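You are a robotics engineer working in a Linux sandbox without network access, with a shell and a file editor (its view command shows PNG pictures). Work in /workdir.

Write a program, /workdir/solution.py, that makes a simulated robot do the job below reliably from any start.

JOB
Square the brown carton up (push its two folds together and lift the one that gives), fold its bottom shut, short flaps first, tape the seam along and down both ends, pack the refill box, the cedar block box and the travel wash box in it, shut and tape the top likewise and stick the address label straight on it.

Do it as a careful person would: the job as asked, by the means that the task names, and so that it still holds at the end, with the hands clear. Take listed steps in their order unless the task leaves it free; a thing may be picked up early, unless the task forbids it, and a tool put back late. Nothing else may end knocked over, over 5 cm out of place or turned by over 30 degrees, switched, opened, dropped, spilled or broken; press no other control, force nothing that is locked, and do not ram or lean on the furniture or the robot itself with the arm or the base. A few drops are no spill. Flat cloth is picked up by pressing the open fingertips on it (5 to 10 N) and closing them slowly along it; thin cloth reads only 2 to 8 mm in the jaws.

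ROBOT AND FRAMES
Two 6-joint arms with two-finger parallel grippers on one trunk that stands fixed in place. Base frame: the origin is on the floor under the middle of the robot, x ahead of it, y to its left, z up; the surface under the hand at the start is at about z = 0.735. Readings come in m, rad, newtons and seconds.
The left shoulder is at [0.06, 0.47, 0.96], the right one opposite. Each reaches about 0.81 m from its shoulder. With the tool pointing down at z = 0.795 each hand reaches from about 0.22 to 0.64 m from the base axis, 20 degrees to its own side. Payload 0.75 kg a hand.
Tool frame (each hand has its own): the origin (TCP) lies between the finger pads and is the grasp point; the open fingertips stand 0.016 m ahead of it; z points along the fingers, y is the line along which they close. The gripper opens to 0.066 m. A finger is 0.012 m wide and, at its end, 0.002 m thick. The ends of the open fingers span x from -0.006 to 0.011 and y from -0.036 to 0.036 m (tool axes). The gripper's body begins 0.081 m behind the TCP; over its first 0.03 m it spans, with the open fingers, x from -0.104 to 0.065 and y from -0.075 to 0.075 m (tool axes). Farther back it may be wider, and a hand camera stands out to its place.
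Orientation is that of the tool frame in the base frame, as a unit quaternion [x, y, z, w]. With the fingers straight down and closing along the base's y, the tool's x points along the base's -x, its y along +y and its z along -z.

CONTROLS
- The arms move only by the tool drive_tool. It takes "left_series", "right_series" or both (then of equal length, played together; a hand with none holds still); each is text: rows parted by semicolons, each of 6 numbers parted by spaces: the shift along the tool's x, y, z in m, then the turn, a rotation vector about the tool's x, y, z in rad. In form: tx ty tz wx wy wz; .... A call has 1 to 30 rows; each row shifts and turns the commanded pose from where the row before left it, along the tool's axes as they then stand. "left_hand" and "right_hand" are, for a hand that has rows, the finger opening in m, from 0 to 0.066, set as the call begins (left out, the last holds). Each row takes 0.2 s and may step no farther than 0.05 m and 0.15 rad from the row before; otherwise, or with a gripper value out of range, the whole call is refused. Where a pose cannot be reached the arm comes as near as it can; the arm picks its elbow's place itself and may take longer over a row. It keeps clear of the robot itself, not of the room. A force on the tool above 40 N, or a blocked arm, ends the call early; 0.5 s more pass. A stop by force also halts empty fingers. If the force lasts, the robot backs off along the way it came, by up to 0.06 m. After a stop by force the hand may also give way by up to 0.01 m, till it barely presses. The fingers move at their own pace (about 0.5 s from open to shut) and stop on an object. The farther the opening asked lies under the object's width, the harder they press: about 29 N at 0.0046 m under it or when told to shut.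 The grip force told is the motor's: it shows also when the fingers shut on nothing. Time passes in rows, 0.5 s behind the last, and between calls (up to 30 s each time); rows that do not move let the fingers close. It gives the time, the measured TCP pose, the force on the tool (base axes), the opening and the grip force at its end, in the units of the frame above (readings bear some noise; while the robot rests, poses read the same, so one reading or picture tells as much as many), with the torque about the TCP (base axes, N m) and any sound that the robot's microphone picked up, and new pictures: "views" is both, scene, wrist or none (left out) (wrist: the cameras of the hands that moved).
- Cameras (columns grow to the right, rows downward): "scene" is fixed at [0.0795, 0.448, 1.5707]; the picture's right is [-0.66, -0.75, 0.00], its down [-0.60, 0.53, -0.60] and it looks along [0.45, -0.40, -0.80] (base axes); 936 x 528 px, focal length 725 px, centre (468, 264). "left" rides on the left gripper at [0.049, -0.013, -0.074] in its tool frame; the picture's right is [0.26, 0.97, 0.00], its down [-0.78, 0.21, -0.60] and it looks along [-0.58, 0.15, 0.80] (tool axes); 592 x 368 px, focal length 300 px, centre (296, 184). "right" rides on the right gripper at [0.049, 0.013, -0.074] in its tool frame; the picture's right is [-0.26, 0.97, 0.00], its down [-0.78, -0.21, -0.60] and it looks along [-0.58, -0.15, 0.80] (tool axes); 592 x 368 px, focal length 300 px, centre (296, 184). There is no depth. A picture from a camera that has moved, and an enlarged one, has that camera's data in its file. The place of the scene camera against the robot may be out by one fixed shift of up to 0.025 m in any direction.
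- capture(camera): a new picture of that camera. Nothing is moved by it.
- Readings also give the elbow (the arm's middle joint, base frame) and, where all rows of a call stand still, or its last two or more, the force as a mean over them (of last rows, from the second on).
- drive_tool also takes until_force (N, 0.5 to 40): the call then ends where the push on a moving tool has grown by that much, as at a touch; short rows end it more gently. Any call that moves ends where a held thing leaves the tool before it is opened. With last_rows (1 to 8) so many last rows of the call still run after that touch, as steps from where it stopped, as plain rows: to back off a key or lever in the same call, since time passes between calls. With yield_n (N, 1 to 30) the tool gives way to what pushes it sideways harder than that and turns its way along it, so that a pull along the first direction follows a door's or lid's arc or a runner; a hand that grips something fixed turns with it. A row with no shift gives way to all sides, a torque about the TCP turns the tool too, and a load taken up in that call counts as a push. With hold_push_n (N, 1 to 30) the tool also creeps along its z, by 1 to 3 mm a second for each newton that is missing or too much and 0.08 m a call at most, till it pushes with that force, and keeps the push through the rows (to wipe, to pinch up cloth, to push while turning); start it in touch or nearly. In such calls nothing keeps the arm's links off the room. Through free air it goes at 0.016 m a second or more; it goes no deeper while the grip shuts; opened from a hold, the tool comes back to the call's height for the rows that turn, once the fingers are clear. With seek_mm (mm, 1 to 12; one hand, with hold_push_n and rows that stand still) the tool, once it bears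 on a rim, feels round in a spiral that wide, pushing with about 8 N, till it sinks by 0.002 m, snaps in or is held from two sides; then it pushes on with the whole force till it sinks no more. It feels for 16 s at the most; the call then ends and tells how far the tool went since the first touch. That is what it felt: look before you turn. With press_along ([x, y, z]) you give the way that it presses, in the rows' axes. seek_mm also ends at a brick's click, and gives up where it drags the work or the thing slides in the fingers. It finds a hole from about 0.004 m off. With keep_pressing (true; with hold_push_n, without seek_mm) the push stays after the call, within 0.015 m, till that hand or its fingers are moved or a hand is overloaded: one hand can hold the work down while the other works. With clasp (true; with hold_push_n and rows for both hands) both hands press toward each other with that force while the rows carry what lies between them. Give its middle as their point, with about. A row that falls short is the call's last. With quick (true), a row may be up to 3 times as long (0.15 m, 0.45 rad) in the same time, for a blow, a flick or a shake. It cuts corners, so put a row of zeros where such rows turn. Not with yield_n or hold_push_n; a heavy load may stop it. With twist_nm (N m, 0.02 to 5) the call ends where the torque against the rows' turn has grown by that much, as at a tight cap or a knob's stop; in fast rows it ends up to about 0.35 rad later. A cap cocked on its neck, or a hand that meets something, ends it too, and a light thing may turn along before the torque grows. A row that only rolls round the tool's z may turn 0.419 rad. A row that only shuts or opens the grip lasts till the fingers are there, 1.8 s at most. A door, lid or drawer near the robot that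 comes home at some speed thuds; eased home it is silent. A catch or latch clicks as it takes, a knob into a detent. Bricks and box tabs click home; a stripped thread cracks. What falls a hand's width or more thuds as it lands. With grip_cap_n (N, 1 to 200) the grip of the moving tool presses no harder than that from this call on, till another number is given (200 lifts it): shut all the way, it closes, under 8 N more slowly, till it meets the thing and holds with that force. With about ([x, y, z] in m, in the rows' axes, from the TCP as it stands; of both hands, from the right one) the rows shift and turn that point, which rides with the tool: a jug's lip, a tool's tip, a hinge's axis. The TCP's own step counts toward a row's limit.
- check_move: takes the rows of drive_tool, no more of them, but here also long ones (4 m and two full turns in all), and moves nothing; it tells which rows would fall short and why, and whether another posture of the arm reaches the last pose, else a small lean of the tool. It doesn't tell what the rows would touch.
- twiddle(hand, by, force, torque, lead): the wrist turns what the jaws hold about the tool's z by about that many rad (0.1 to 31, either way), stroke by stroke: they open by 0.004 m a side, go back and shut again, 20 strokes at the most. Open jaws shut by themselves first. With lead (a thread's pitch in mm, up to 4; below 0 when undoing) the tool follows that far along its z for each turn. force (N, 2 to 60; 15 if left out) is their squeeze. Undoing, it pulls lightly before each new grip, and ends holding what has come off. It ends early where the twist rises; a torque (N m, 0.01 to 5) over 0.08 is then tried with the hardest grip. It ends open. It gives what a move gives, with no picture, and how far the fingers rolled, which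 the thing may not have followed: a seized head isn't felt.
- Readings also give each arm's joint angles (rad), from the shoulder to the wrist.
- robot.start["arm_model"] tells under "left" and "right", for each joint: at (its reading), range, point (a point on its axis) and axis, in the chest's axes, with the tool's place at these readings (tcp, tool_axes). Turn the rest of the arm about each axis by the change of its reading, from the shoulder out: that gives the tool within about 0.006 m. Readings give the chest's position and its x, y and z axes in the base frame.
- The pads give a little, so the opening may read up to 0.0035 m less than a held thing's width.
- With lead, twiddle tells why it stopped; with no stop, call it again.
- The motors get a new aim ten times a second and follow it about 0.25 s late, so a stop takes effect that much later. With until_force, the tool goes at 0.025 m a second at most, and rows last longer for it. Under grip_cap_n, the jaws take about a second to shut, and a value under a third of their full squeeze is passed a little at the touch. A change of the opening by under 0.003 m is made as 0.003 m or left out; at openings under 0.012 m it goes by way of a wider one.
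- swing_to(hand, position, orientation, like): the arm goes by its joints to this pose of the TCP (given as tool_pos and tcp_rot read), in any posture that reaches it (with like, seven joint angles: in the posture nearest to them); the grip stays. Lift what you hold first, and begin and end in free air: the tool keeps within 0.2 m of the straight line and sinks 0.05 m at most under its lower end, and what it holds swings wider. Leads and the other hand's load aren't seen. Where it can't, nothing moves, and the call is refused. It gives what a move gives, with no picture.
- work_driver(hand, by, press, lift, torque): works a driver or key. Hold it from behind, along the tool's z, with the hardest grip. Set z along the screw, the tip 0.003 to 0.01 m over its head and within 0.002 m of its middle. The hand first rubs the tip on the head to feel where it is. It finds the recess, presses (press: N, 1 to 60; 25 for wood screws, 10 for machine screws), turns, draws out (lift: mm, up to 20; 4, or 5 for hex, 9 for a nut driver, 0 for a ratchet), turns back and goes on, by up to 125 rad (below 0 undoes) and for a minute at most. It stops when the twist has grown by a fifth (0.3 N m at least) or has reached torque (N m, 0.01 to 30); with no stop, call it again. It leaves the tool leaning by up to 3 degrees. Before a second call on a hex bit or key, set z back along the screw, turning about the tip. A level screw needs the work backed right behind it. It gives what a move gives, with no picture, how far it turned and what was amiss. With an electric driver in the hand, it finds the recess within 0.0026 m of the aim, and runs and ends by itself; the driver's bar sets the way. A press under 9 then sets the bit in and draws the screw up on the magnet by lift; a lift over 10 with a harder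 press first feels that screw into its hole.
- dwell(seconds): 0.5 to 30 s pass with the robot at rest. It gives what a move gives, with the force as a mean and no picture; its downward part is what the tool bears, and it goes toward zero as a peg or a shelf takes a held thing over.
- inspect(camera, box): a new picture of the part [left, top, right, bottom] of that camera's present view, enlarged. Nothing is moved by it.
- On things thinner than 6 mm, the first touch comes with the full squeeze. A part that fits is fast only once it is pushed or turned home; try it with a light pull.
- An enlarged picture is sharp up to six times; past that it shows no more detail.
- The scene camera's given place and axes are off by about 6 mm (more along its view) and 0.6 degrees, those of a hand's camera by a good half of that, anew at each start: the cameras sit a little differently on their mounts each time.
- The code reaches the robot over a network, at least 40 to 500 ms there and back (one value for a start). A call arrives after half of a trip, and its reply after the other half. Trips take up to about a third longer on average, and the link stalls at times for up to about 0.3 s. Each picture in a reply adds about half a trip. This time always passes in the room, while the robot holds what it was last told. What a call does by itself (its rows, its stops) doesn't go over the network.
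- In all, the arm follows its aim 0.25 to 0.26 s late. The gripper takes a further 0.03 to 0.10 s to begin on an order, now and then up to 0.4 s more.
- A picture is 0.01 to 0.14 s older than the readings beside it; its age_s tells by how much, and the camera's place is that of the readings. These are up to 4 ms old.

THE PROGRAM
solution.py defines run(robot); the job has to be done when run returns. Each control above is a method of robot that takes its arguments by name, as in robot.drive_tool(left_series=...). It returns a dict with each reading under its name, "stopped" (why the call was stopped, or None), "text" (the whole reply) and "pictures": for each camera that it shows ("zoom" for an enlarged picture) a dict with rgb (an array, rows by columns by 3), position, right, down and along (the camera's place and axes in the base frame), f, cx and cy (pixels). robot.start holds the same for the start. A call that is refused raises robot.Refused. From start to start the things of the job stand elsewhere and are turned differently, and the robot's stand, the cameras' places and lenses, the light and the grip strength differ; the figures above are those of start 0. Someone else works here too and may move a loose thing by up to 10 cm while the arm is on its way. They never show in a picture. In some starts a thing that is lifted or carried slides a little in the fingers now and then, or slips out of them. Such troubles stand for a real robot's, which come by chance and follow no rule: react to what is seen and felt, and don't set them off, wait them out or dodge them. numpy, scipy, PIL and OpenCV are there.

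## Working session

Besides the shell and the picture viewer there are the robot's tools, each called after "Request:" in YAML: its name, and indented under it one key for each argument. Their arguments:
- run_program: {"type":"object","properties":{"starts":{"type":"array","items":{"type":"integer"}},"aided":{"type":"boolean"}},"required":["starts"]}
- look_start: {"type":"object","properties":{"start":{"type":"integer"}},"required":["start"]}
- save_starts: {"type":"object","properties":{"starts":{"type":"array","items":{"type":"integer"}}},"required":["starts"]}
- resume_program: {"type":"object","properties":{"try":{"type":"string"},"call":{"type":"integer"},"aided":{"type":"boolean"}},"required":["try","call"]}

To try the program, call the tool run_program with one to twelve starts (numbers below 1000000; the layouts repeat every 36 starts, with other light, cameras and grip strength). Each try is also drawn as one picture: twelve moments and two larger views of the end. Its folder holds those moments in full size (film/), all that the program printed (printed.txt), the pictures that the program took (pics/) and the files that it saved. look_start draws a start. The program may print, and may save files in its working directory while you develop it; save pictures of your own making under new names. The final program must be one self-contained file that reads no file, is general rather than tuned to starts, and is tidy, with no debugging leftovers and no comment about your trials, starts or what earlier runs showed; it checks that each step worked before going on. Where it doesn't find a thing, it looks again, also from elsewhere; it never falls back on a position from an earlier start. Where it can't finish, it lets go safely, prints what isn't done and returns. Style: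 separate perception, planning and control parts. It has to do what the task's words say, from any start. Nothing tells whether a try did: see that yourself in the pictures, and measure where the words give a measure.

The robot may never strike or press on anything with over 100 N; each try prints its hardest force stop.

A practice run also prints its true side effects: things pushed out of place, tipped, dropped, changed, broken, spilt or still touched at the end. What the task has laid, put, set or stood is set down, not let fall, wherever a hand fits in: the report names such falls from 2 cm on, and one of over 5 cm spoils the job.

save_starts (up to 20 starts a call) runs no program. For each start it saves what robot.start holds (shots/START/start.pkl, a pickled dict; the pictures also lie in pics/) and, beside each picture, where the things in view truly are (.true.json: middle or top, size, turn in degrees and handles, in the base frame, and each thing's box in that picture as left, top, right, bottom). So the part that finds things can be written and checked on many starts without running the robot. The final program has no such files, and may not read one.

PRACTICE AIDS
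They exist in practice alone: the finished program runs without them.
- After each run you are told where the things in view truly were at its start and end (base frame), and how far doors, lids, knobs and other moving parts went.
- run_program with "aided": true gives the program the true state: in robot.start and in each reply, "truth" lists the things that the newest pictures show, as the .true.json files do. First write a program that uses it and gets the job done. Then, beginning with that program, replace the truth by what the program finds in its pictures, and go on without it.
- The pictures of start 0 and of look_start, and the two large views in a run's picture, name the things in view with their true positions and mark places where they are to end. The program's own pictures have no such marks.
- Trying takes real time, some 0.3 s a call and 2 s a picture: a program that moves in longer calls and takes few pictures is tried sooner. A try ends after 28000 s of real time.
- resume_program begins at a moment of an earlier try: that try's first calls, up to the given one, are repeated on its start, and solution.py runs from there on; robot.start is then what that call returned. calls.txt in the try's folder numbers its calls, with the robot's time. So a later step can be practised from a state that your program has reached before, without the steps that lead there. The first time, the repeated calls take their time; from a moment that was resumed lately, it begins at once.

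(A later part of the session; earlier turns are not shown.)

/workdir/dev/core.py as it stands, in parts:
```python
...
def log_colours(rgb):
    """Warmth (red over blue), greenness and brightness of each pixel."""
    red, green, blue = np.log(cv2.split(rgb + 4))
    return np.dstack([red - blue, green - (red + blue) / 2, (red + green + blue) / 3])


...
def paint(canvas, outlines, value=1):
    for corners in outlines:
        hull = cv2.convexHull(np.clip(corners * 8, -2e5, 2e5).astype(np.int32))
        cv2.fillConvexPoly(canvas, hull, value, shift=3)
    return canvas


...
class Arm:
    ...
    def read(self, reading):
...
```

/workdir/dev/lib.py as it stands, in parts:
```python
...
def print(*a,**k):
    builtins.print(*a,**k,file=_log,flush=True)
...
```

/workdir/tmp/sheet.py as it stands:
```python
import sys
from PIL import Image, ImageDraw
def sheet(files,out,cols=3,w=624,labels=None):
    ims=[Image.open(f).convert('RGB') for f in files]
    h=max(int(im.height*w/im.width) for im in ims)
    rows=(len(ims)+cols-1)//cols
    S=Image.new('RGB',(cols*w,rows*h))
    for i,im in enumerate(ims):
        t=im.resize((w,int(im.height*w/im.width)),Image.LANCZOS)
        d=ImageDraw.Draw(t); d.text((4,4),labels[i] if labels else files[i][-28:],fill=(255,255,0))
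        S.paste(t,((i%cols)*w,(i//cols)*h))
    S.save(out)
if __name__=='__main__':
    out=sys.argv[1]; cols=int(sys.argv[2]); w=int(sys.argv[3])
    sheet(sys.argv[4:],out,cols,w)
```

Request:
run_program:
  starts: [576,579,582,584,587,590,593,596,599,602,605,610]

```text
start 576: the program ran to its end; ended at 1331 s after 845 calls; force stops 0; side effects: none; picture: runs/119_start576/film.png
truly, at the start (base frame, m): brown carton middle [0.451, 0.082, 0.737], turned -119.0 degrees; refill box middle [0.324, 0.323, 0.755], turned -74.0 degrees; brown carton inside top [0.398, 0.11, 0.814], turned -119.0 degrees; cedar block box middle [0.498, 0.309, 0.75], turned 7.0 degrees; travel wash box middle [0.688, 0.302, 0.752], turned 102.0 degrees; address label middle [0.596, -0.307, 0.81], turned -113.0 degrees; brown carton back wall middle [0.379, -0.049, 0.746], turned to 178.0 degrees (shut 90.0, open 0.0); brown carton back bottom flap middle [0.288, 0.0, 0.746], turned to 0.0 degrees (shut 90.0, open 0.0); brown carton back top flap middle [0.47, -0.099, 0.746], turned to 0.0 degrees (shut 90.0, open 0.0); brown carton left bottom flap middle [0.38, 0.161, 0.744], turned to 0.0 degrees (shut 90.0, open 0.0); brown carton left wall middle [0.468, 0.113, 0.744], turned to 2.0 degrees (shut 90.0, open 0.0); brown carton front bottom flap middle [0.36, 0.132, 0.737], turned to 0.0 degrees (shut 90.0, open 0.0); brown carton front top flap middle [0.542, 0.032, 0.737], turned to 0.0 degrees (shut 90.0, open 0.0); red tape gun middle [0.407, -0.299, 0.764], turned -75.0 degrees; brown carton left top flap middle [0.555, 0.065, 0.744], turned to 0.0 degrees (shut 90.0, open 0.0); label feeder middle [0.62, -0.317, 0.772], turned -113.0 degrees
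truly, at the end (base frame, m): brown carton middle [0.317, -0.07, 0.802], turned 147.0 degrees; address label middle [0.341, -0.031, 0.87], turned 56.0 degrees; red tape gun middle [0.406, -0.312, 0.764], turned -71.0 degrees
truly, parts that move: brown carton back wall turns from 90 (shut) to 0 (open) degrees: 178 at the start, 45 to 178 on the way, 92.6 at the end; brown carton back bottom flap turns from 90 (shut) to 0 (open) degrees: 0 at the start, -9.9 to 90.4 on the way, 90 at the end; brown carton back top flap turns from 90 (shut) to 0 (open) degrees: 0 at the start, -1 to 90.4 on the way, 90.2 at the end; brown carton left bottom flap turns from 90 (shut) to 0 (open) degrees: 0 at the start, 0 to 161.9 on the way, 89.7 at the end; brown carton left wall turns from 90 (shut) to 0 (open) degrees: 2 at the start, 2 to 135 on the way, 87.4 at the end; brown carton front bottom flap turns from 90 (shut) to 0 (open) degrees: 0 at the start, -3.4 to 90.4 on the way, 90 at the end; brown carton front top flap turns from 90 (shut) to 0 (open) degrees: 0 at the start, -7.1 to 90.4 on the way, 90.4 at the end; brown carton left top flap turns from 90 (shut) to 0 (open) degrees: 0 at the start, 0 to 158.6 on the way, 92.8 at the end
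The carton is packed, taped and labelled.

start 579: the program ran to its end; ended at 2528 s after 1517 calls; force stops 0; side effects: none; picture: runs/119_start579/film.png
truly, at the start (base frame, m): brown carton middle [0.467, -0.033, 0.737], turned -88.0 degrees; refill box middle [0.303, 0.239, 0.755], turned 87.0 degrees; brown carton inside top [0.407, -0.036, 0.813], turned -88.0 degrees; cedar block box middle [0.451, 0.149, 0.75], turned -60.0 degrees; travel wash box middle [0.451, 0.295, 0.752], turned 74.0 degrees; address label middle [0.555, -0.4, 0.81], turned -96.0 degrees; brown carton left bottom flap middle [0.366, -0.002, 0.743], turned to 0.0 degrees (shut 90.0, open 0.0); brown carton front bottom flap middle [0.363, -0.037, 0.737], turned to 0.0 degrees (shut 90.0, open 0.0); brown carton back bottom flap middle [0.369, -0.187, 0.746], turned to 0.0 degrees (shut 90.0, open 0.0); brown carton left wall middle [0.466, 0.002, 0.743], turned to 2.0 degrees (shut 90.0, open 0.0); brown carton back wall middle [0.473, -0.183, 0.746], turned to 178.0 degrees (shut 90.0, open 0.0); brown carton left top flap middle [0.565, 0.005, 0.743], turned to 0.0 degrees (shut 90.0, open 0.0); brown carton front top flap middle [0.571, -0.03, 0.737], turned to 0.0 degrees (shut 90.0, open 0.0)
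truly, at the end (base frame, m): brown carton middle [0.318, -0.084, 0.802], turned 148.0 degrees; address label middle [0.34, -0.043, 0.87], turned 57.0 degrees; red tape gun middle [0.385, -0.462, 0.764], turned -72.0 degrees
truly, parts that move: brown carton left bottom flap turns from 90 (shut) to 0 (open) degrees: 0 at the start, 0 to 159.2 on the way, 89.7 at the end; brown carton front bottom flap turns from 90 (shut) to 0 (open) degrees: 0 at the start, -2.2 to 90.4 on the way, 90 at the end; brown carton back bottom flap turns from 90 (shut) to 0 (open) degrees: 0 at the start, -8.2 to 90.4 on the way, 90 at the end; brown carton left wall turns from 90 (shut) to 0 (open) degrees: 2 at the start, 2 to 135 on the way, 87.4 at the end; brown carton back wall turns from 90 (shut) to 0 (open) degrees: 178 at the start, 45 to 178 on the way, 92.6 at the end; brown carton left top flap turns from 90 (shut) to 0 (open) degrees: 0 at the start, 0 to 158.8 on the way, 90.4 at the end; brown carton front top flap turns from 90 (shut) to 0 (open) degrees: 0 at the start, -5.1 to 90.4 on the way, 90.3 at the end; brown carton right bottom flap turns from 90 (shut) to 0 (open) degrees: -0 at the start, -0 to 160 on the way, 89.7 at the end
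Setback: the tape does not stick all along the seam.
The carton is packed, taped and labelled.

start 582: the program ran to its end; ended at 1422 s after 791 calls; force stops 0; side effects: none; picture: runs/119_start582/film.png
truly, at the start (base frame, m): brown carton middle [0.354, 0.11, 0.737], turned -103.0 degrees; refill box middle [0.293, 0.401, 0.755], turned -87.0 degrees; brown carton inside top [0.295, 0.123, 0.813], turned -103.0 degrees; cedar block box middle [0.543, 0.263, 0.75], turned 95.0 degrees; travel wash box middle [0.43, 0.377, 0.752], turned 159.0 degrees; address label middle [0.509, -0.293, 0.81], turned -91.0 degrees; brown carton back wall middle [0.319, -0.036, 0.746], turned to 178.0 degrees (shut 90.0, open 0.0); brown carton back bottom flap middle [0.218, -0.013, 0.746], turned to 0.0 degrees (shut 90.0, open 0.0); brown carton back top flap middle [0.42, -0.06, 0.746], turned to 0.0 degrees (shut 90.0, open 0.0); brown carton front bottom flap middle [0.252, 0.133, 0.737], turned to 0.0 degrees (shut 90.0, open 0.0); brown carton left wall middle [0.362, 0.144, 0.743], turned to 2.0 degrees (shut 90.0, open 0.0); brown carton left bottom flap middle [0.264, 0.167, 0.743], turned to 0.0 degrees (shut 90.0, open 0.0); brown carton front top flap middle [0.455, 0.086, 0.737], turned to 0.0 degrees (shut 90.0, open 0.0); brown carton left top flap middle [0.459, 0.121, 0.743], turned to 0.0 degrees (shut 90.0, open 0.0); drying block middle [0.585, 0.76, 0.761], turned -90.0 degrees
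truly, at the end (base frame, m): brown carton middle [0.309, -0.072, 0.802], turned 144.0 degrees; address label middle [0.337, -0.034, 0.871], turned 53.0 degrees; red tape gun middle [0.333, -0.403, 0.764], turned -88.0 degrees
truly, parts that move: brown carton back wall turns from 90 (shut) to 0 (open) degrees: 178 at the start, 45 to 178 on the way, 92.6 at the end; brown carton back bottom flap turns from 90 (shut) to 0 (open) degrees: 0 at the start, -8.7 to 90.4 on the way, 90 at the end; brown carton back top flap turns from 90 (shut) to 0 (open) degrees: 0 at the start, -1.5 to 90.2 on the way, 90.2 at the end; brown carton front bottom flap turns from 90 (shut) to 0 (open) degrees: 0 at the start, -2.9 to 90.4 on the way, 90 at the end; brown carton left wall turns from 90 (shut) to 0 (open) degrees: 2 at the start, 2 to 135 on the way, 87.4 at the end; brown carton left bottom flap turns from 90 (shut) to 0 (open) degrees: 0 at the start, 0 to 157.8 on the way, 89.7 at the end; brown carton front top flap turns from 90 (shut) to 0 (open) degrees: 0 at the start, -6.2 to 90.4 on the way, 90.3 at the end; brown carton left top flap turns from 90 (shut) to 0 (open) degrees: 0 at the start, 0 to 157.1 on the way, 90 at the end
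Setback: the travel wash box slipped out of the hand.
The carton is packed, taped and labelled.

start 584: the program ran to its end; ended at 1237 s after 835 calls; force stops 0; side effects: none; picture: runs/119_start584/film.png
truly, at the start (base frame, m): brown carton middle [0.342, 0.102, 0.737], turned -100.0 degrees; refill box middle [0.396, 0.3, 0.755], turned -101.0 degrees; brown carton inside top [0.284, 0.112, 0.813], turned -100.0 degrees; cedar block box middle [0.498, 0.458, 0.75], turned 78.0 degrees; travel wash box middle [0.591, 0.258, 0.752], turned 100.0 degrees; address label middle [0.608, -0.273, 0.81], turned -63.0 degrees; brown carton back wall middle [0.318, -0.046, 0.746], turned to 178.0 degrees (shut 90.0, open 0.0); brown carton back bottom flap middle [0.215, -0.029, 0.746], turned to 0.0 degrees (shut 90.0, open 0.0); brown carton back top flap middle [0.42, -0.063, 0.746], turned to 0.0 degrees (shut 90.0, open 0.0); brown carton front bottom flap middle [0.24, 0.119, 0.737], turned to 0.0 degrees (shut 90.0, open 0.0); brown carton left wall middle [0.348, 0.136, 0.743], turned to 2.0 degrees (shut 90.0, open 0.0); brown carton left bottom flap middle [0.25, 0.153, 0.743], turned to 0.0 degrees (shut 90.0, open 0.0); brown carton front top flap middle [0.445, 0.085, 0.737], turned to 0.0 degrees (shut 90.0, open 0.0); brown carton left top flap middle [0.447, 0.12, 0.743], turned to 0.0 degrees (shut 90.0, open 0.0); red tape gun middle [0.34, -0.355, 0.764], turned -72.0 degrees
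truly, at the end (base frame, m): brown carton middle [0.318, -0.069, 0.802], turned 149.0 degrees; address label middle [0.338, -0.031, 0.87], turned 58.0 degrees; red tape gun middle [0.331, -0.357, 0.764], turned -72.0 degrees
truly, parts that move: brown carton back wall turns from 90 (shut) to 0 (open) degrees: 178 at the start, 45 to 178 on the way, 92.6 at the end; brown carton back bottom flap turns from 90 (shut) to 0 (open) degrees: 0 at the start, -9.8 to 90.4 on the way, 90 at the end; brown carton back top flap turns from 90 (shut) to 0 (open) degrees: 0 at the start, -1.5 to 90.3 on the way, 90.2 at the end; brown carton front bottom flap turns from 90 (shut) to 0 (open) degrees: 0 at the start, -5.6 to 90.4 on the way, 90 at the end; brown carton left wall turns from 90 (shut) to 0 (open) degrees: 2 at the start, 2 to 135 on the way, 87.4 at the end; brown carton left bottom flap turns from 90 (shut) to 0 (open) degrees: 0 at the start, 0 to 161.1 on the way, 89.7 at the end; brown carton front top flap turns from 90 (shut) to 0 (open) degrees: 0 at the start, -5.7 to 90.4 on the way, 90.3 at the end; brown carton left top flap turns from 90 (shut) to 0 (open) degrees: 0 at the start, 0 to 160 on the way, 91.3 at the end
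The carton is packed, taped and labelled.

start 587: the program ran to its end; ended at 1156 s after 713 calls; force stops 0; side effects: none; picture: runs/119_start587/film.png
truly, at the start (base frame, m): refill box middle [0.388, 0.4, 0.755], turned 19.0 degrees; brown carton inside top [0.313, 0.077, 0.813], turned -70.0 degrees; cedar block box middle [0.407, 0.317, 0.75], turned 179.0 degrees; travel wash box middle [0.511, 0.4, 0.752], turned 124.0 degrees; address label middle [0.616, -0.343, 0.81], turned -60.0 degrees; brown carton back bottom flap middle [0.323, -0.079, 0.746], turned to 0.0 degrees (shut 90.0, open 0.0); brown carton front bottom flap middle [0.271, 0.061, 0.737], turned to 0.0 degrees (shut 90.0, open 0.0); brown carton left bottom flap middle [0.263, 0.096, 0.743], turned to 0.0 degrees (shut 90.0, open 0.0); brown carton back wall middle [0.421, -0.043, 0.746], turned to 178.0 degrees (shut 90.0, open 0.0); brown carton left wall middle [0.356, 0.131, 0.743], turned to 2.0 degrees (shut 90.0, open 0.0); brown carton left top flap middle [0.45, 0.165, 0.743], turned to 0.0 degrees (shut 90.0, open 0.0); brown carton back top flap middle [0.518, -0.007, 0.746], turned to 0.0 degrees (shut 90.0, open 0.0); brown carton front top flap middle [0.466, 0.134, 0.737], turned to 0.0 degrees (shut 90.0, open 0.0)
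truly, at the end (base frame, m): brown carton middle [0.307, -0.055, 0.802], turned 146.0 degrees; refill box middle [0.375, 0.367, 0.755], turned 16.0 degrees; brown carton inside top [0.351, 0.008, 0.743], turned 146.0 degrees; cedar block box middle [0.573, 0.272, 0.75], turned -148.0 degrees; travel wash box middle [0.511, 0.4, 0.752], turned 124.0 degrees; address label middle [0.616, -0.343, 0.81], turned -60.0 degrees; red tape gun middle [0.416, -0.407, 0.764], turned -75.0 degrees
truly, parts that move: brown carton back bottom flap turns from 90 (shut) to 0 (open) degrees: 0 at the start, -9.3 to 90.4 on the way, 90.3 at the end; brown carton front bottom flap turns from 90 (shut) to 0 (open) degrees: 0 at the start, -5 to 90.4 on the way, 90.3 at the end; brown carton left bottom flap turns from 90 (shut) to 0 (open) degrees: 0 at the start, 0 to 163.5 on the way, 90.9 at the end; brown carton back wall turns from 90 (shut) to 0 (open) degrees: 178 at the start, 45 to 178 on the way, 92.6 at the end; brown carton left wall turns from 90 (shut) to 0 (open) degrees: 2 at the start, 2 to 135 on the way, 87.4 at the end; brown carton left top flap turns from 90 (shut) to 0 (open) degrees: 0 at the start, 0 to 0 on the way, -0 at the end; brown carton back top flap turns from 90 (shut) to 0 (open) degrees: 0 at the start, -1.9 to 1.3 on the way, 0.4 at the end; brown carton front top flap turns from 90 (shut) to 0 (open) degrees: 0 at the start, 0 to 4 on the way, 0.6 at the end
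Setback: the refill box swung down in the fingers.
Setback: the refill box swung down in the fingers.
Setback: the refill box swung down in the fingers.
Setback: the refill box swung down in the fingers.
Setback: the refill box swung down in the fingers.
Stopped because the refill box swung down in the fingers. Not done: pack the three boxes; fold the top's short flaps; fold the top's long flaps; tape the top; stick the label on; take the hands clear.

start 590: the program ran to its end; ended at 1392 s after 913 calls; force stops 0; side effects: none; picture: runs/119_start590/film.png
truly, at the start (base frame, m): brown carton middle [0.469, 0.076, 0.737], turned -105.0 degrees; refill box middle [0.678, 0.352, 0.755], turned -62.0 degrees; brown carton inside top [0.412, 0.092, 0.813], turned -105.0 degrees; cedar block box middle [0.338, 0.386, 0.75], turned 121.0 degrees; travel wash box middle [0.447, 0.277, 0.752], turned -38.0 degrees; address label middle [0.697, -0.269, 0.81], turned -88.0 degrees; brown carton back bottom flap middle [0.33, -0.041, 0.746], turned to 0.0 degrees (shut 90.0, open 0.0); brown carton back wall middle [0.43, -0.068, 0.746], turned to 178.0 degrees (shut 90.0, open 0.0); brown carton front bottom flap middle [0.369, 0.103, 0.737], turned to 0.0 degrees (shut 90.0, open 0.0); brown carton left bottom flap middle [0.382, 0.136, 0.743], turned to 0.0 degrees (shut 90.0, open 0.0); brown carton left wall middle [0.478, 0.11, 0.743], turned to 2.0 degrees (shut 90.0, open 0.0); brown carton back top flap middle [0.53, -0.096, 0.746], turned to 0.0 degrees (shut 90.0, open 0.0); brown carton front top flap middle [0.569, 0.049, 0.737], turned to 0.0 degrees (shut 90.0, open 0.0); brown carton left top flap middle [0.575, 0.084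, 0.743], turned to 0.0 degrees (shut 90.0, open 0.0); red tape gun middle [0.497, -0.301, 0.764], turned -56.0 degrees
truly, at the end (base frame, m): brown carton middle [0.311, -0.074, 0.802], turned 146.0 degrees; address label middle [0.338, -0.035, 0.87], turned 56.0 degrees
truly, parts that move: brown carton back bottom flap turns from 90 (shut) to 0 (open) degrees: 0 at the start, -9.9 to 90.4 on the way, 90 at the end; brown carton back wall turns from 90 (shut) to 0 (open) degrees: 178 at the start, 45 to 178 on the way, 92.6 at the end; brown carton front bottom flap turns from 90 (shut) to 0 (open) degrees: 0 at the start, -4 to 90.4 on the way, 90 at the end; brown carton left bottom flap turns from 90 (shut) to 0 (open) degrees: 0 at the start, 0 to 160.3 on the way, 89.7 at the end; brown carton left wall turns from 90 (shut) to 0 (open) degrees: 2 at the start, 2 to 135 on the way, 87.4 at the end; brown carton back top flap turns from 90 (shut) to 0 (open) degrees: 0 at the start, -1.4 to 90.4 on the way, 90.3 at the end; brown carton front top flap turns from 90 (shut) to 0 (open) degrees: 0 at the start, -6.6 to 90.4 on the way, 90.3 at the end; brown carton left top flap turns from 90 (shut) to 0 (open) degrees: 0 at the start, 0 to 158.7 on the way, 91.8 at the end
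Setback: the refill box swung down in the fingers.
The carton is packed, taped and labelled.

start 593: the program ran to its end; ended at 1186 s after 794 calls; force stops 0; side effects: none; picture: runs/119_start593/film.png
truly, at the start (base frame, m): refill box middle [0.435, 0.263, 0.755], turned 22.0 degrees; brown carton inside top [0.245, 0.047, 0.813], turned -84.0 degrees; cedar block box middle [0.303, 0.307, 0.75], turned 74.0 degrees; travel wash box middle [0.52, 0.119, 0.752], turned 171.0 degrees; address label middle [0.605, -0.309, 0.81], turned -102.0 degrees; brown carton left top flap middle [0.4, 0.098, 0.743], turned to 0.0 degrees (shut 90.0, open 0.0); brown carton left wall middle [0.301, 0.088, 0.743], turned to 2.0 degrees (shut 90.0, open 0.0); brown carton back wall middle [0.32, -0.096, 0.746], turned to 178.0 degrees (shut 90.0, open 0.0); brown carton back top flap middle [0.423, -0.085, 0.746], turned to 0.0 degrees (shut 90.0, open 0.0); brown carton front top flap middle [0.408, 0.064, 0.737], turned to 0.0 degrees (shut 90.0, open 0.0); brown carton back bottom flap middle [0.217, -0.107, 0.746], turned to 0.0 degrees (shut 90.0, open 0.0); brown carton left bottom flap middle [0.202, 0.078, 0.743], turned to 0.0 degrees (shut 90.0, open 0.0); brown carton front bottom flap middle [0.201, 0.042, 0.737], turned to 0.0 degrees (shut 90.0, open 0.0); red tape gun middle [0.373, -0.375, 0.764], turned -64.0 degrees; carton leaflet middle [0.753, 0.054, 0.868], turned -90.0 degrees
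truly, at the end (base frame, m): brown carton middle [0.316, -0.07, 0.802], turned 148.0 degrees; address label middle [0.339, -0.031, 0.87], turned 58.0 degrees; red tape gun middle [0.369, -0.375, 0.764], turned -64.0 degrees
truly, parts that move: brown carton left top flap turns from 90 (shut) to 0 (open) degrees: 0 at the start, 0 to 156.9 on the way, 90.9 at the end; brown carton left wall turns from 90 (shut) to 0 (open) degrees: 2 at the start, 2 to 135 on the way, 87.4 at the end; brown carton back wall turns from 90 (shut) to 0 (open) degrees: 178 at the start, 45 to 178 on the way, 92.6 at the end; brown carton back top flap turns from 90 (shut) to 0 (open) degrees: 0 at the start, -1.7 to 90.3 on the way, 90.1 at the end; brown carton front top flap turns from 90 (shut) to 0 (open) degrees: 0 at the start, -4.6 to 90.4 on the way, 90.3 at the end; brown carton back bottom flap turns from 90 (shut) to 0 (open) degrees: 0 at the start, -9.8 to 90.4 on the way, 90 at the end; brown carton left bottom flap turns from 90 (shut) to 0 (open) degrees: 0 at the start, 0 to 160.2 on the way, 89.7 at the end; brown carton front bottom flap turns from 90 (shut) to 0 (open) degrees: 0 at the start, -3.2 to 90.4 on the way, 90 at the end
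The carton is packed, taped and labelled.

start 596: the program ran to its end; ended at 1407 s after 862 calls; force stops 0; side effects: parcel refills was dropped, not set down; refill box was let fall 8 cm into its place; picture: runs/119_start596/film.png
truly, at the start (base frame, m): brown carton middle [0.385, 0.12, 0.737], turned -90.0 degrees; refill box middle [0.324, 0.378, 0.755], turned 137.0 degrees; brown carton inside top [0.325, 0.12, 0.813], turned -90.0 degrees; cedar block box middle [0.607, 0.178, 0.75], turned -20.0 degrees; travel wash box middle [0.539, 0.283, 0.752], turned -118.0 degrees; address label middle [0.515, -0.275, 0.81], turned -90.0 degrees; brown carton back bottom flap middle [0.281, -0.03, 0.746], turned to 0.0 degrees (shut 90.0, open 0.0); brown carton left wall middle [0.385, 0.155, 0.743], turned to 2.0 degrees (shut 90.0, open 0.0); brown carton right bottom flap middle [0.285, -0.065, 0.739], turned to -0.0 degrees (shut 90.0, open 0.0); brown carton left bottom flap middle [0.285, 0.155, 0.743], turned to 0.0 degrees (shut 90.0, open 0.0); brown carton back wall middle [0.385, -0.03, 0.746], turned to 178.0 degrees (shut 90.0, open 0.0); brown carton left top flap middle [0.485, 0.155, 0.743], turned to 0.0 degrees (shut 90.0, open 0.0); brown carton front bottom flap middle [0.281, 0.12, 0.737], turned to 0.0 degrees (shut 90.0, open 0.0); brown carton front top flap middle [0.489, 0.12, 0.737], turned to 0.0 degrees (shut 90.0, open 0.0); brown carton back top flap middle [0.489, -0.03, 0.746], turned to 0.0 degrees (shut 90.0, open 0.0); red tape gun middle [0.333, -0.316, 0.764], turned -70.0 degrees
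truly, at the end (base frame, m): brown carton middle [0.312, -0.062, 0.802], turned 145.0 degrees; refill box middle [0.427, 0.269, 0.755], turned 118.0 degrees; cedar block box middle [0.607, 0.178, 0.75], turned -20.0 degrees; travel wash box middle [0.536, 0.319, 0.752], turned -119.0 degrees; address label middle [0.515, -0.275, 0.81], turned -90.0 degrees; red tape gun middle [0.337, -0.319, 0.764], turned -67.0 degrees
truly, parts that move: brown carton back bottom flap turns from 90 (shut) to 0 (open) degrees: 0 at the start, -10 to 90.4 on the way, 90.4 at the end; brown carton left wall turns from 90 (shut) to 0 (open) degrees: 2 at the start, 2 to 135 on the way, 87.4 at the end; brown carton right bottom flap turns from 90 (shut) to 0 (open) degrees: -0 at the start, -0 to 159.4 on the way, 92.2 at the end; brown carton left bottom flap turns from 90 (shut) to 0 (open) degrees: 0 at the start, 0 to 160.8 on the way, 91.3 at the end; brown carton back wall turns from 90 (shut) to 0 (open) degrees: 178 at the start, 45 to 178 on the way, 92.6 at the end; brown carton left top flap turns from 90 (shut) to 0 (open) degrees: 0 at the start, 0 to 0 on the way, -0 at the end; brown carton front bottom flap turns from 90 (shut) to 0 (open) degrees: 0 at the start, -4.4 to 90.4 on the way, 90.3 at the end; brown carton front top flap turns from 90 (shut) to 0 (open) degrees: 0 at the start, -0.5 to 3.8 on the way, -0.5 at the end
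Setback: the refill box swung down in the fingers.
Setback: the refill box swung down in the fingers.
Setback: the refill box swung down in the fingers.
Setback: the refill box swung down in the fingers.
Setback: the refill box slipped out of the hand.
Stopped because the refill box slipped out of the hand. Not done: pack the three boxes; fold the top's short flaps; fold the top's long flaps; tape the top; stick the label on; take the hands clear.

start 599: the program ran to its end; ended at 1843 s after 1006 calls; force stops 0; side effects: none; picture: runs/119_start599/film.png
truly, at the start (base frame, m): brown carton middle [0.435, 0.02, 0.737], turned -90.0 degrees; refill box middle [0.337, 0.324, 0.755], turned 57.0 degrees; brown carton inside top [0.375, 0.02, 0.813], turned -90.0 degrees; cedar block box middle [0.55, 0.269, 0.75], turned 53.0 degrees; travel wash box middle [0.629, 0.13, 0.752], turned 5.0 degrees; address label middle [0.565, -0.375, 0.81], turned -90.0 degrees; brown carton back bottom flap middle [0.331, -0.13, 0.746], turned to 0.0 degrees (shut 90.0, open 0.0); brown carton left bottom flap middle [0.335, 0.055, 0.743], turned to 0.0 degrees (shut 90.0, open 0.0); brown carton left wall middle [0.435, 0.055, 0.743], turned to 2.0 degrees (shut 90.0, open 0.0); brown carton back wall middle [0.435, -0.13, 0.746], turned to 178.0 degrees (shut 90.0, open 0.0); brown carton front bottom flap middle [0.331, 0.02, 0.737], turned to 0.0 degrees (shut 90.0, open 0.0); brown carton left top flap middle [0.535, 0.055, 0.743], turned to 0.0 degrees (shut 90.0, open 0.0); brown carton front top flap middle [0.539, 0.02, 0.737], turned to 0.0 degrees (shut 90.0, open 0.0); brown carton back top flap middle [0.539, -0.13, 0.746], turned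 to 0.0 degrees (shut 90.0, open 0.0); red tape gun middle [0.383, -0.416, 0.764], turned -70.0 degrees; label feeder middle [0.591, -0.375, 0.772], turned -90.0 degrees
truly, at the end (base frame, m): brown carton middle [0.328, -0.073, 0.802], turned 151.0 degrees; address label middle [0.35, -0.034, 0.87], turned 61.0 degrees; red tape gun middle [0.384, -0.416, 0.764], turned -70.0 degrees
truly, parts that move: brown carton back bottom flap turns from 90 (shut) to 0 (open) degrees: 0 at the start, -10 to 90.4 on the way, 90 at the end; brown carton left bottom flap turns from 90 (shut) to 0 (open) degrees: 0 at the start, 0 to 156.7 on the way, 89.7 at the end; brown carton left wall turns from 90 (shut) to 0 (open) degrees: 2 at the start, 2 to 135 on the way, 87.5 at the end; brown carton back wall turns from 90 (shut) to 0 (open) degrees: 178 at the start, 45 to 178 on the way, 92.5 at the end; brown carton front bottom flap turns from 90 (shut) to 0 (open) degrees: 0 at the start, -3.2 to 90.4 on the way, 90 at the end; brown carton left top flap turns from 90 (shut) to 0 (open) degrees: 0 at the start, 0 to 155.6 on the way, 90.6 at the end; brown carton front top flap turns from 90 (shut) to 0 (open) degrees: 0 at the start, -6 to 90.4 on the way, 90.3 at the end; brown carton back top flap turns from 90 (shut) to 0 (open) degrees: 0 at the start, -1.6 to 90.4 on the way, 90.3 at the end
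Setback: the gun slipped out of the hand.
Setback: the refill box swung down in the fingers.
Setback: the right arm did not get where it was sent.
The carton is packed, taped and labelled.

start 602: the program ran to its end; ended at 2732 s after 1649 calls; force stops 0; side effects: none; picture: runs/119_start602/film.png
truly, at the start (base frame, m): brown carton middle [0.435, 0.12, 0.737], turned -90.0 degrees; brown carton inside top [0.375, 0.12, 0.813], turned -90.0 degrees; cedar block box middle [0.652, 0.31, 0.75], turned 152.0 degrees; travel wash box middle [0.649, 0.154, 0.752], turned -96.0 degrees; address label middle [0.565, -0.275, 0.81], turned -90.0 degrees; brown carton back bottom flap middle [0.331, -0.03, 0.746], turned to 0.0 degrees (shut 90.0, open 0.0); brown carton right bottom flap middle [0.335, -0.065, 0.739], turned to -0.0 degrees (shut 90.0, open 0.0); brown carton back wall middle [0.435, -0.03, 0.746], turned to 178.0 degrees (shut 90.0, open 0.0); brown carton right wall middle [0.435, -0.065, 0.739], turned to 2.0 degrees (shut 90.0, open 0.0); brown carton front bottom flap middle [0.331, 0.12, 0.737], turned to 0.0 degrees (shut 90.0, open 0.0); brown carton left wall middle [0.435, 0.155, 0.743], turned to 2.0 degrees (shut 90.0, open 0.0); brown carton back top flap middle [0.539, -0.03, 0.746], turned to 0.0 degrees (shut 90.0, open 0.0); brown carton right top flap middle [0.535, -0.065, 0.739], turned to -0.0 degrees (shut 90.0, open 0.0); brown carton left top flap middle [0.535, 0.155, 0.743], turned to 0.0 degrees (shut 90.0, open 0.0); brown carton left bottom flap middle [0.335, 0.155, 0.743], turned to 0.0 degrees (shut 90.0, open 0.0); brown carton front top flap middle [0.539, 0.12, 0.737], turned to 0.0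 degrees (shut 90.0, open 0.0)
truly, at the end (base frame, m): brown carton middle [0.308, -0.078, 0.802], turned 147.0 degrees; address label middle [0.334, -0.04, 0.87], turned 56.0 degrees; red tape gun middle [0.379, -0.325, 0.764], turned -71.0 degrees
truly, parts that move: brown carton back bottom flap turns from 90 (shut) to 0 (open) degrees: 0 at the start, -8 to 90.5 on the way, 90 at the end; brown carton right bottom flap turns from 90 (shut) to 0 (open) degrees: -0 at the start, -0 to 161.2 on the way, 89.7 at the end; brown carton back wall turns from 90 (shut) to 0 (open) degrees: 178 at the start, 45 to 178 on the way, 92.6 at the end; brown carton right wall turns from 90 (shut) to 0 (open) degrees: 2 at the start, 2 to 135 on the way, 87.4 at the end; brown carton front bottom flap turns from 90 (shut) to 0 (open) degrees: 0 at the start, -4.1 to 90.6 on the way, 90 at the end; brown carton left wall turns from 90 (shut) to 0 (open) degrees: 2 at the start, 2 to 135 on the way, 87.4 at the end; brown carton back top flap turns from 90 (shut) to 0 (open) degrees: 0 at the start, -2 to 90.4 on the way, 90.2 at the end; brown carton right top flap turns from 90 (shut) to 0 (open) degrees: -0 at the start, -0 to 158.7 on the way, 94.2 at the end
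Setback: the tape does not stick all along the seam.
Setback: the refill box swung down in the fingers.
The carton is packed, taped and labelled.

start 605: the program ran to its end; ended at 1232 s after 770 calls; force stops 0; side effects: none; picture: runs/119_start605/film.png
truly, at the start (base frame, m): brown carton middle [0.496, 0.019, 0.737], turned -112.0 degrees; refill box middle [0.421, 0.364, 0.755], turned -174.0 degrees; brown carton inside top [0.441, 0.041, 0.813], turned -112.0 degrees; cedar block box middle [0.361, 0.221, 0.75], turned 99.0 degrees; travel wash box middle [0.596, 0.287, 0.752], turned 93.0 degrees; address label middle [0.572, -0.32, 0.81], turned -93.0 degrees; brown carton left bottom flap middle [0.416, 0.089, 0.743], turned to 0.0 degrees (shut 90.0, open 0.0); brown carton front bottom flap middle [0.399, 0.057, 0.737], turned to 0.0 degrees (shut 90.0, open 0.0); brown carton back bottom flap middle [0.344, -0.082, 0.746], turned to 0.0 degrees (shut 90.0, open 0.0); brown carton left wall middle [0.509, 0.051, 0.743], turned to 2.0 degrees (shut 90.0, open 0.0); brown carton right bottom flap middle [0.334, -0.116, 0.739], turned to -0.0 degrees (shut 90.0, open 0.0); brown carton back wall middle [0.44, -0.12, 0.746], turned to 178.0 degrees (shut 90.0, open 0.0); brown carton right wall middle [0.427, -0.153, 0.739], turned to 2.0 degrees (shut 90.0, open 0.0); brown carton left top flap middle [0.602, 0.014, 0.743], turned to 0.0 degrees (shut 90.0, open 0.0); brown carton front top flap middle [0.592, -0.02, 0.737], turned to 0.0 degrees (shut 90.0, open 0.0); brown carton back top flap middle [0.537, -0.159, 0.746], turned to 0.0 degrees (shut 90.0, open 0.0)
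truly, at the end (base frame, m): brown carton middle [0.305, -0.069, 0.802], turned 146.0 degrees; address label middle [0.332, -0.031, 0.87], turned 55.0 degrees; red tape gun middle [0.373, -0.423, 0.764], turned -70.0 degrees
truly, parts that move: brown carton left bottom flap turns from 90 (shut) to 0 (open) degrees: 0 at the start, 0 to 158.4 on the way, 89.7 at the end; brown carton front bottom flap turns from 90 (shut) to 0 (open) degrees: 0 at the start, -4.3 to 90.4 on the way, 90 at the end; brown carton back bottom flap turns from 90 (shut) to 0 (open) degrees: 0 at the start, -9 to 90.4 on the way, 90.1 at the end; brown carton left wall turns from 90 (shut) to 0 (open) degrees: 2 at the start, 2 to 135 on the way, 87.4 at the end; brown carton right bottom flap turns from 90 (shut) to 0 (open) degrees: -0 at the start, -0 to 159.5 on the way, 89.7 at the end; brown carton back wall turns from 90 (shut) to 0 (open) degrees: 178 at the start, 45 to 178 on the way, 92.6 at the end; brown carton right wall turns from 90 (shut) to 0 (open) degrees: 2 at the start, 2 to 135 on the way, 87.4 at the end; brown carton left top flap turns from 90 (shut) to 0 (open) degrees: 0 at the start, 0 to 158.6 on the way, 90.1 at the end
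The carton is packed, taped and labelled.

start 610: the program ran to its end; ended at 1242 s after 737 calls; force stops 0; side effects: none; picture: runs/119_start610/film.png
truly, at the start (base frame, m): brown carton middle [0.435, 0.07, 0.737], turned -90.0 degrees; refill box middle [0.346, 0.349, 0.755], turned -59.0 degrees; brown carton inside top [0.375, 0.07, 0.813], turned -90.0 degrees; cedar block box middle [0.476, 0.377, 0.75], turned 119.0 degrees; travel wash box middle [0.627, 0.299, 0.752], turned 154.0 degrees; address label middle [0.565, -0.325, 0.81], turned -90.0 degrees; brown carton left bottom flap middle [0.335, 0.105, 0.743], turned to 0.0 degrees (shut 90.0, open 0.0); brown carton left wall middle [0.435, 0.105, 0.743], turned to 2.0 degrees (shut 90.0, open 0.0); brown carton back bottom flap middle [0.331, -0.08, 0.746], turned to 0.0 degrees (shut 90.0, open 0.0); brown carton front bottom flap middle [0.331, 0.07, 0.737], turned to 0.0 degrees (shut 90.0, open 0.0); brown carton left top flap middle [0.535, 0.105, 0.743], turned to 0.0 degrees (shut 90.0, open 0.0); brown carton back wall middle [0.435, -0.08, 0.746], turned to 178.0 degrees (shut 90.0, open 0.0); brown carton front top flap middle [0.539, 0.07, 0.737], turned to 0.0 degrees (shut 90.0, open 0.0); brown carton back top flap middle [0.539, -0.08, 0.746], turned to 0.0 degrees (shut 90.0, open 0.0); red tape gun middle [0.383, -0.365, 0.764], turned -70.0 degrees
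truly, at the end (base frame, m): brown carton middle [0.314, -0.072, 0.802], turned 148.0 degrees; address label middle [0.334, -0.03, 0.87], turned 56.0 degrees; red tape gun middle [0.382, -0.364, 0.764], turned -69.0 degrees
truly, parts that move: brown carton left bottom flap turns from 90 (shut) to 0 (open) degrees: 0 at the start, 0 to 159.7 on the way, 89.8 at the end; brown carton left wall turns from 90 (shut) to 0 (open) degrees: 2 at the start, 2 to 135 on the way, 87.4 at the end; brown carton back bottom flap turns from 90 (shut) to 0 (open) degrees: 0 at the start, -9.7 to 90.4 on the way, 90.1 at the end; brown carton front bottom flap turns from 90 (shut) to 0 (open) degrees: 0 at the start, -2.8 to 90.5 on the way, 90.1 at the end; brown carton left top flap turns from 90 (shut) to 0 (open) degrees: 0 at the start, 0 to 159.1 on the way, 91.5 at the end; brown carton back wall turns from 90 (shut) to 0 (open) degrees: 178 at the start, 45 to 178 on the way, 92.6 at the end; brown carton front top flap turns from 90 (shut) to 0 (open) degrees: 0 at the start, -5.9 to 90.4 on the way, 90.3 at the end; brown carton back top flap turns from 90 (shut) to 0 (open) degrees: 0 at the start, -1.3 to 90.4 on the way, 90.3 at the end
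The carton is packed, taped and labelled.
```

```bash
cd /workdir; cat > tmp/sw1.py <<'EOF'
import glob,sys,json,os,numpy as np,cv2
from PIL import Image
exec(open('/workdir/dev/core.py').read())
def greenish(f):
    im=np.array(Image.open(f).convert('RGB')).astype(float)[:120,230:420]
    return ((im[...,1]>1.15*im[...,0])&(im[...,1]>1.05*im[...,2])).mean()
for r in sorted(glob.glob('/workdir/runs/119_start*')):
    fs=sorted(glob.glob(r+'/pics/*_left.png'),key=lambda f:int(os.path.basename(f).split('_')[0]))
    o=[]
    for f in fs:
        g=greenish(f)
        if g>0.1: o.append('%s:%.2f'%(os.path.basename(f).split('_')[0],g))
    print(r[-3:],len(fs),' '.join(o))
EOF
python3 tmp/sw1.py; sed -n '/^class View/,/def project/p' src/c_vision.py; grep -n "def log_colours" -A8 src/c_vision.py;  grep -n "    def view" -A22 src/c_vision.py
```

```text
576 75 489:0.35 499:0.51 501:0.54 505:0.46
579 113 470:0.13 474:0.41 482:0.54 484:0.53 488:0.50
582 66 484:0.34 491:0.48 493:0.47 497:0.45
584 63 049:0.34 062:0.35 481:0.28 490:0.44 492:0.50 496:0.42
587 90 499:0.41 507:0.52 509:0.54 513:0.50 559:0.41 565:0.51 567:0.54 571:0.49 616:0.41 622:0.51 624:0.55 628:0.48 673:0.39 685:0.39 688:0.42 697:0.50 699:0.54 703:0.48 748:0.41 755:0.51 757:0.55 762:0.48
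590 78 089:0.37 106:0.35 517:0.36 525:0.41 527:0.41 531:0.31 596:0.33 603:0.41 605:0.40 607:0.30
593 61 000:0.11 032:0.15 049:0.38 065:0.38 451:0.37 458:0.41 460:0.51 464:0.48
596 101 622:0.35 631:0.58 633:0.58 637:0.57 683:0.41 695:0.39 698:0.37 707:0.59 709:0.59 713:0.58 758:0.36 773:0.42 776:0.37 783:0.58 785:0.58 789:0.57 834:0.38 849:0.42 852:0.37 859:0.58 861:0.58 865:0.57 910:0.36 917:0.61
599 81 542:0.38 550:0.46 552:0.48 556:0.47 602:0.39 609:0.45 611:0.47 616:0.44
602 126 1123:0.34 1132:0.60 1134:0.59 1138:0.56 1181:0.10 1184:0.42 1197:0.43 1200:0.36 1210:0.59 1212:0.59 1216:0.56
605 71 435:0.36 442:0.56 444:0.57 448:0.56
610 57 000:0.12 400:0.16 403:0.32 411:0.44 413:0.44 417:0.38
class View:
    """One picture: its camera, its colours, and what the robot hides in it."""

    NEAR = 0.02

    def __init__(self, picture, camera, joints):
        self.camera = camera
        self.rgb = cv2.GaussianBlur(picture["rgb"].astype(np.float32), (0, 0), 0.7)
        self.size = self.rgb.shape[:2]
        self.focal, self.centre = picture["f"], vec(picture["cx"], picture["cy"]) - 0.5
        self.given = Pose(vec(*picture["position"]), frame(vec(*picture["along"]), vec(*picture["right"])))
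        self.joints = joints.get(camera)
        if self.joints is not None:
            tool = tool_pose(camera, self.joints)
            self.mount = Pose(tool.R.T @ (self.given.p - tool.p), tool.R.T @ self.given.R)
        self.colours = log_colours(self.rgb)
        self.robot = np.zeros(self.size, np.uint8)

    def pose(self, errors):
        """The camera's true pose for the given errors of its mount and of its arm."""
        if self.joints is None:
            return Pose(self.given.p + errors[:3], turn(errors[3:6]) @ self.given.R)
        tool = tool_pose(self.camera, self.joints + errors[6:12] + errors[12:])
        return Pose(tool.p + tool.R @ (self.mount.p + errors[:3]),
                    tool.R @ turn(errors[3:6]) @ self.mount.R)

    def project(self, pose, points):
8:def log_colours(rgb):
9-    """Warmth (red over blue), greenness and brightness of each pixel."""
10-    red, green, blue = np.log(cv2.split(rgb + 4))
11-    return np.dstack([red - blue, green - (red + blue) / 2, (red + green + blue) / 3])
12-
13-
14-def colour_map(colours, name):
15-    """How much each pixel looks like the named colour, given its colours against the table's."""
16-    warm, green, bright = cv2.split(colours)
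358:    def view(self, picture, camera, joints, openings):
359-        """Prepares a picture that was taken with the arms at the given readings."""
360-        view = View(picture, camera, joints)
361-        self.forget_play(view)
362-        if camera in HANDS:
363-            for wedge in finger_wedges(openings[camera], 0.0015):
364-                view.cover_solid(Pose(view.mount.p + self.estimate[camera][:3], view.mount.R), wedge)
365-        pose = self.camera_pose(view)
366-        for hand in HANDS:
367-            if hand != camera:
368-                view.cover_balls(pose, *arm_balls(hand, joints[hand], openings[hand]))
369-        view.cover_solid(pose, block(vec(0.5, 1.4, 0.05), vec(-0.08, 0, 0.795)))
370-        table = view.table_colour(pose)
371-        if table is not None:
372-            self.table[camera] = table
373-        view.colours = view.colours - self.table.get(camera, vec(0.06, 0.02, np.log(130))).astype(np.float32)
374-        return view
375-
376-    def in_front(self, view, name):
377-        """Pixels where another thing stands before this one."""
378-        pose = self.camera_pose(view)
379-        mask = np.zeros(view.size, np.uint8)
380-        if name in REGIONS and "carton" in self.known and self.carton.stance != "lying":
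```

```bash
cd /workdir && R=runs/119_start; python3 tmp/sheet.py tmp/s1.png 3 400 ${R}587/pics/{507,509,513}_left.png ${R}596/pics/{631,633,637}_left.png ${R}590/pics/{525,527,531}_left.png ${R}599/pics/{550,552,556}_left.png ${R}602/pics/{1132,1134,1138}_left.png
```

```text
(no output)
```

View /workdir/tmp/s1.png

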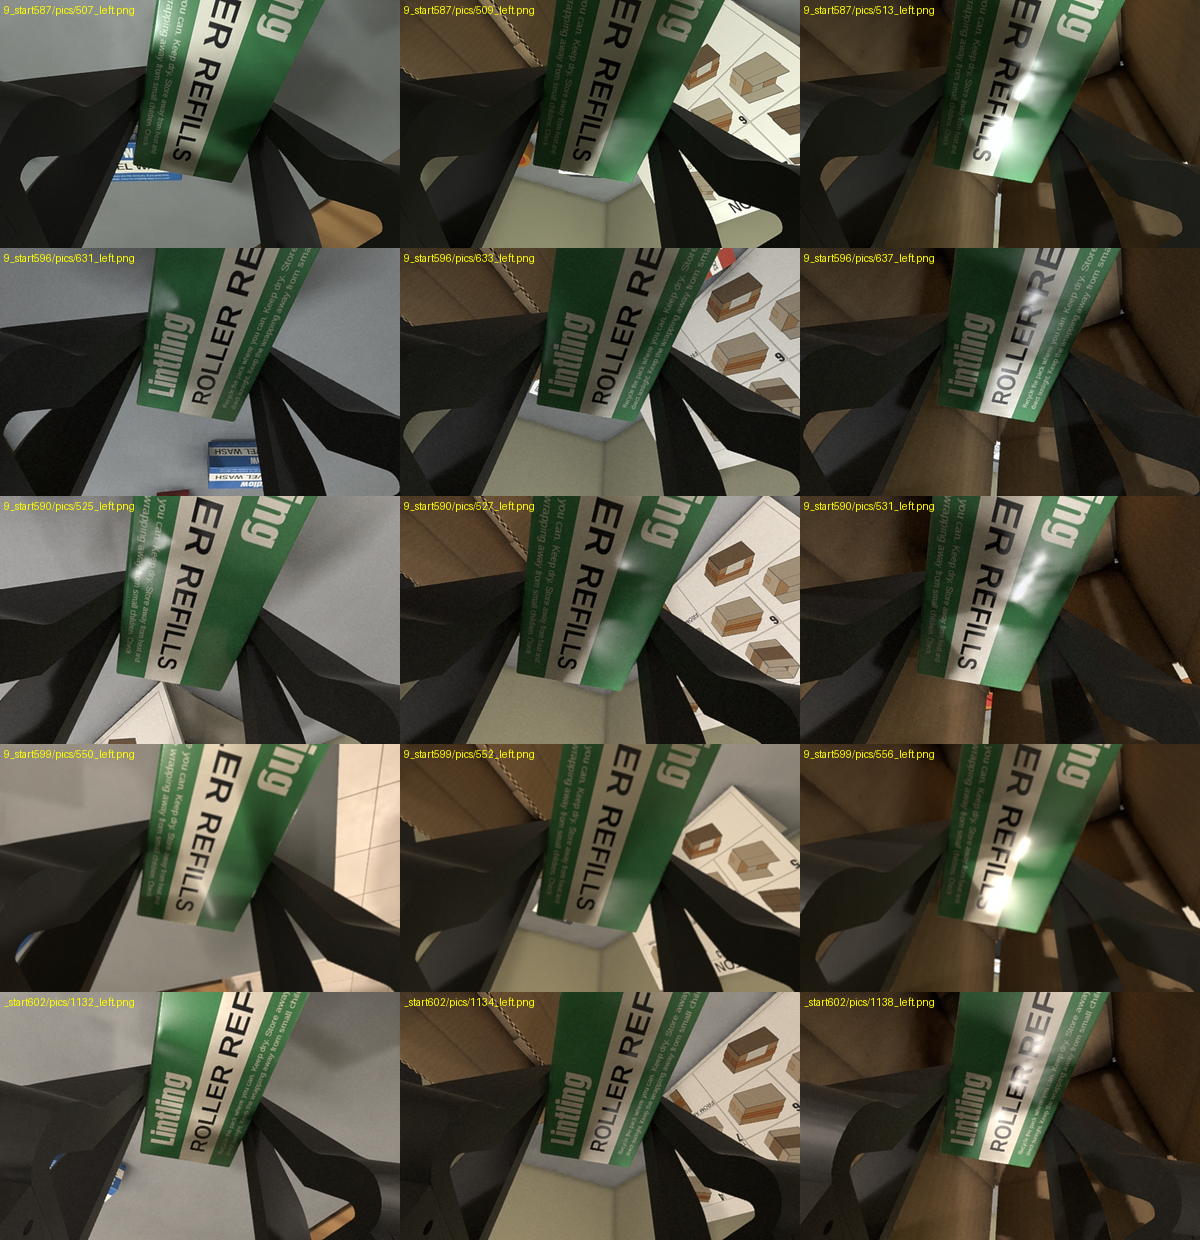

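```bash
cd /workdir && cat > tmp/sw2.py <<'EOF'
import glob,sys,json,os,numpy as np,cv2
from PIL import Image
exec(open('/workdir/dev/core.py').read())
def load(f): return np.array(Image.open(f).convert('RGB'))
def greenish(f):
    im=load(f).astype(float)[:120,230:420]
    return ((im[...,1]>1.15*im[...,0])&(im[...,1]>1.05*im[...,2])).mean()
def gm(f):
    w,g,b=cv2.split(log_colours(cv2.GaussianBlur(load(f).astype(np.float32),(0,0),2)))
    return g-np.abs(w)/2   # green over the larger of red and blue
def hull(f,t=0.12):
    m=cv2.morphologyEx((gm(f)>t).astype(np.uint8),cv2.MORPH_OPEN,np.ones((9,9),np.uint8))
    return paint(np.zeros(m.shape,np.uint8),[np.argwhere(m)[:,::-1].astype(float)])>0
def m(a,b):
    A,B=gm(a),gm(b); p=A>0.2; H,K=hull(a),hull(b)
    return '%.2f/%.2f/%.2f'%((B[p]>0.05).mean(),(H&K).sum()/H.sum(),(H&K).sum()/(H|K).sum()),p.mean()
print('swung',m('runs/115_start546/pics/447_left.png','runs/114_start546/pics/449_left.png'))
for f in sorted(glob.glob('runs/118_start546/pics/*_left.png'))[:2]: print('swung',f[-12:],m('runs/115_start546/pics/447_left.png',f))
for r in sorted(glob.glob('/workdir/runs/119_start*')):
    fs={int(os.path.basename(f).split('_')[0]):f for f in glob.glob(r+'/pics/*_left.png')}
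    o=[]
    for k in sorted(fs):
        if k+2 in fs and greenish(fs[k])>0.2 and greenish(fs[k+2])>0.2:
            third=[j for j in (k+4,k+5,k+6,k+7) if j in fs]
            if third: o.append(f"[{m(fs[k],fs[k+2])[1]:.2f}] "+m(fs[k],fs[k+2])[0]+' '+m(fs[k],fs[third[0]])[0])
    print(r[-3:],' | '.join(o))
EOF
python3 tmp/sw2.py
```

```text
swung ('0.53/0.64/0.63', np.float64(0.15416146445358403))
swung 450_left.png ('0.53/0.66/0.65', np.float64(0.15416146445358403))
swung 452_left.png ('0.53/0.63/0.62', np.float64(0.15416146445358403))
576 [0.11] 1.00/1.00/0.91 0.95/0.99/0.98
579 [0.14] 1.00/0.99/0.99 0.98/0.98/0.98
582 [0.12] 0.95/1.00/0.98 0.99/1.00/0.93
584 [0.10] 0.99/0.99/0.94 0.99/0.99/0.99
587 [0.14] 1.00/1.00/0.89 0.98/0.99/0.95 | [0.14] 1.00/1.00/0.86 0.98/1.00/0.94 | [0.14] 1.00/1.00/0.89 0.96/0.98/0.95 | [0.14] 1.00/1.00/0.79 0.96/1.00/0.87 | [0.14] 1.00/1.00/0.82 0.97/1.00/0.88
590 [0.15] 0.99/0.99/0.89 0.93/0.99/0.99 | [0.15] 1.00/0.99/0.89 0.93/0.99/0.99
593 [0.12] 1.00/1.00/0.94 0.99/0.98/0.92
596 [0.12] 1.00/1.00/0.95 1.00/1.00/0.96 | [0.14] 1.00/0.99/0.93 1.00/0.99/0.95 | [0.13] 1.00/0.99/0.95 1.00/1.00/0.95 | [0.13] 1.00/1.00/0.93 1.00/1.00/0.93
599 [0.12] 0.94/0.97/0.96 0.92/0.96/0.95 | [0.13] 1.00/1.00/0.99 1.00/0.99/0.99
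602 [0.11] 1.00/1.00/0.98 1.00/1.00/0.99 | [0.11] 1.00/1.00/0.98 1.00/0.99/0.99
605 [0.11] 1.00/0.99/0.99 1.00/0.99/0.98
610 [0.13] 1.00/1.00/0.89 0.97/1.00/0.91
```

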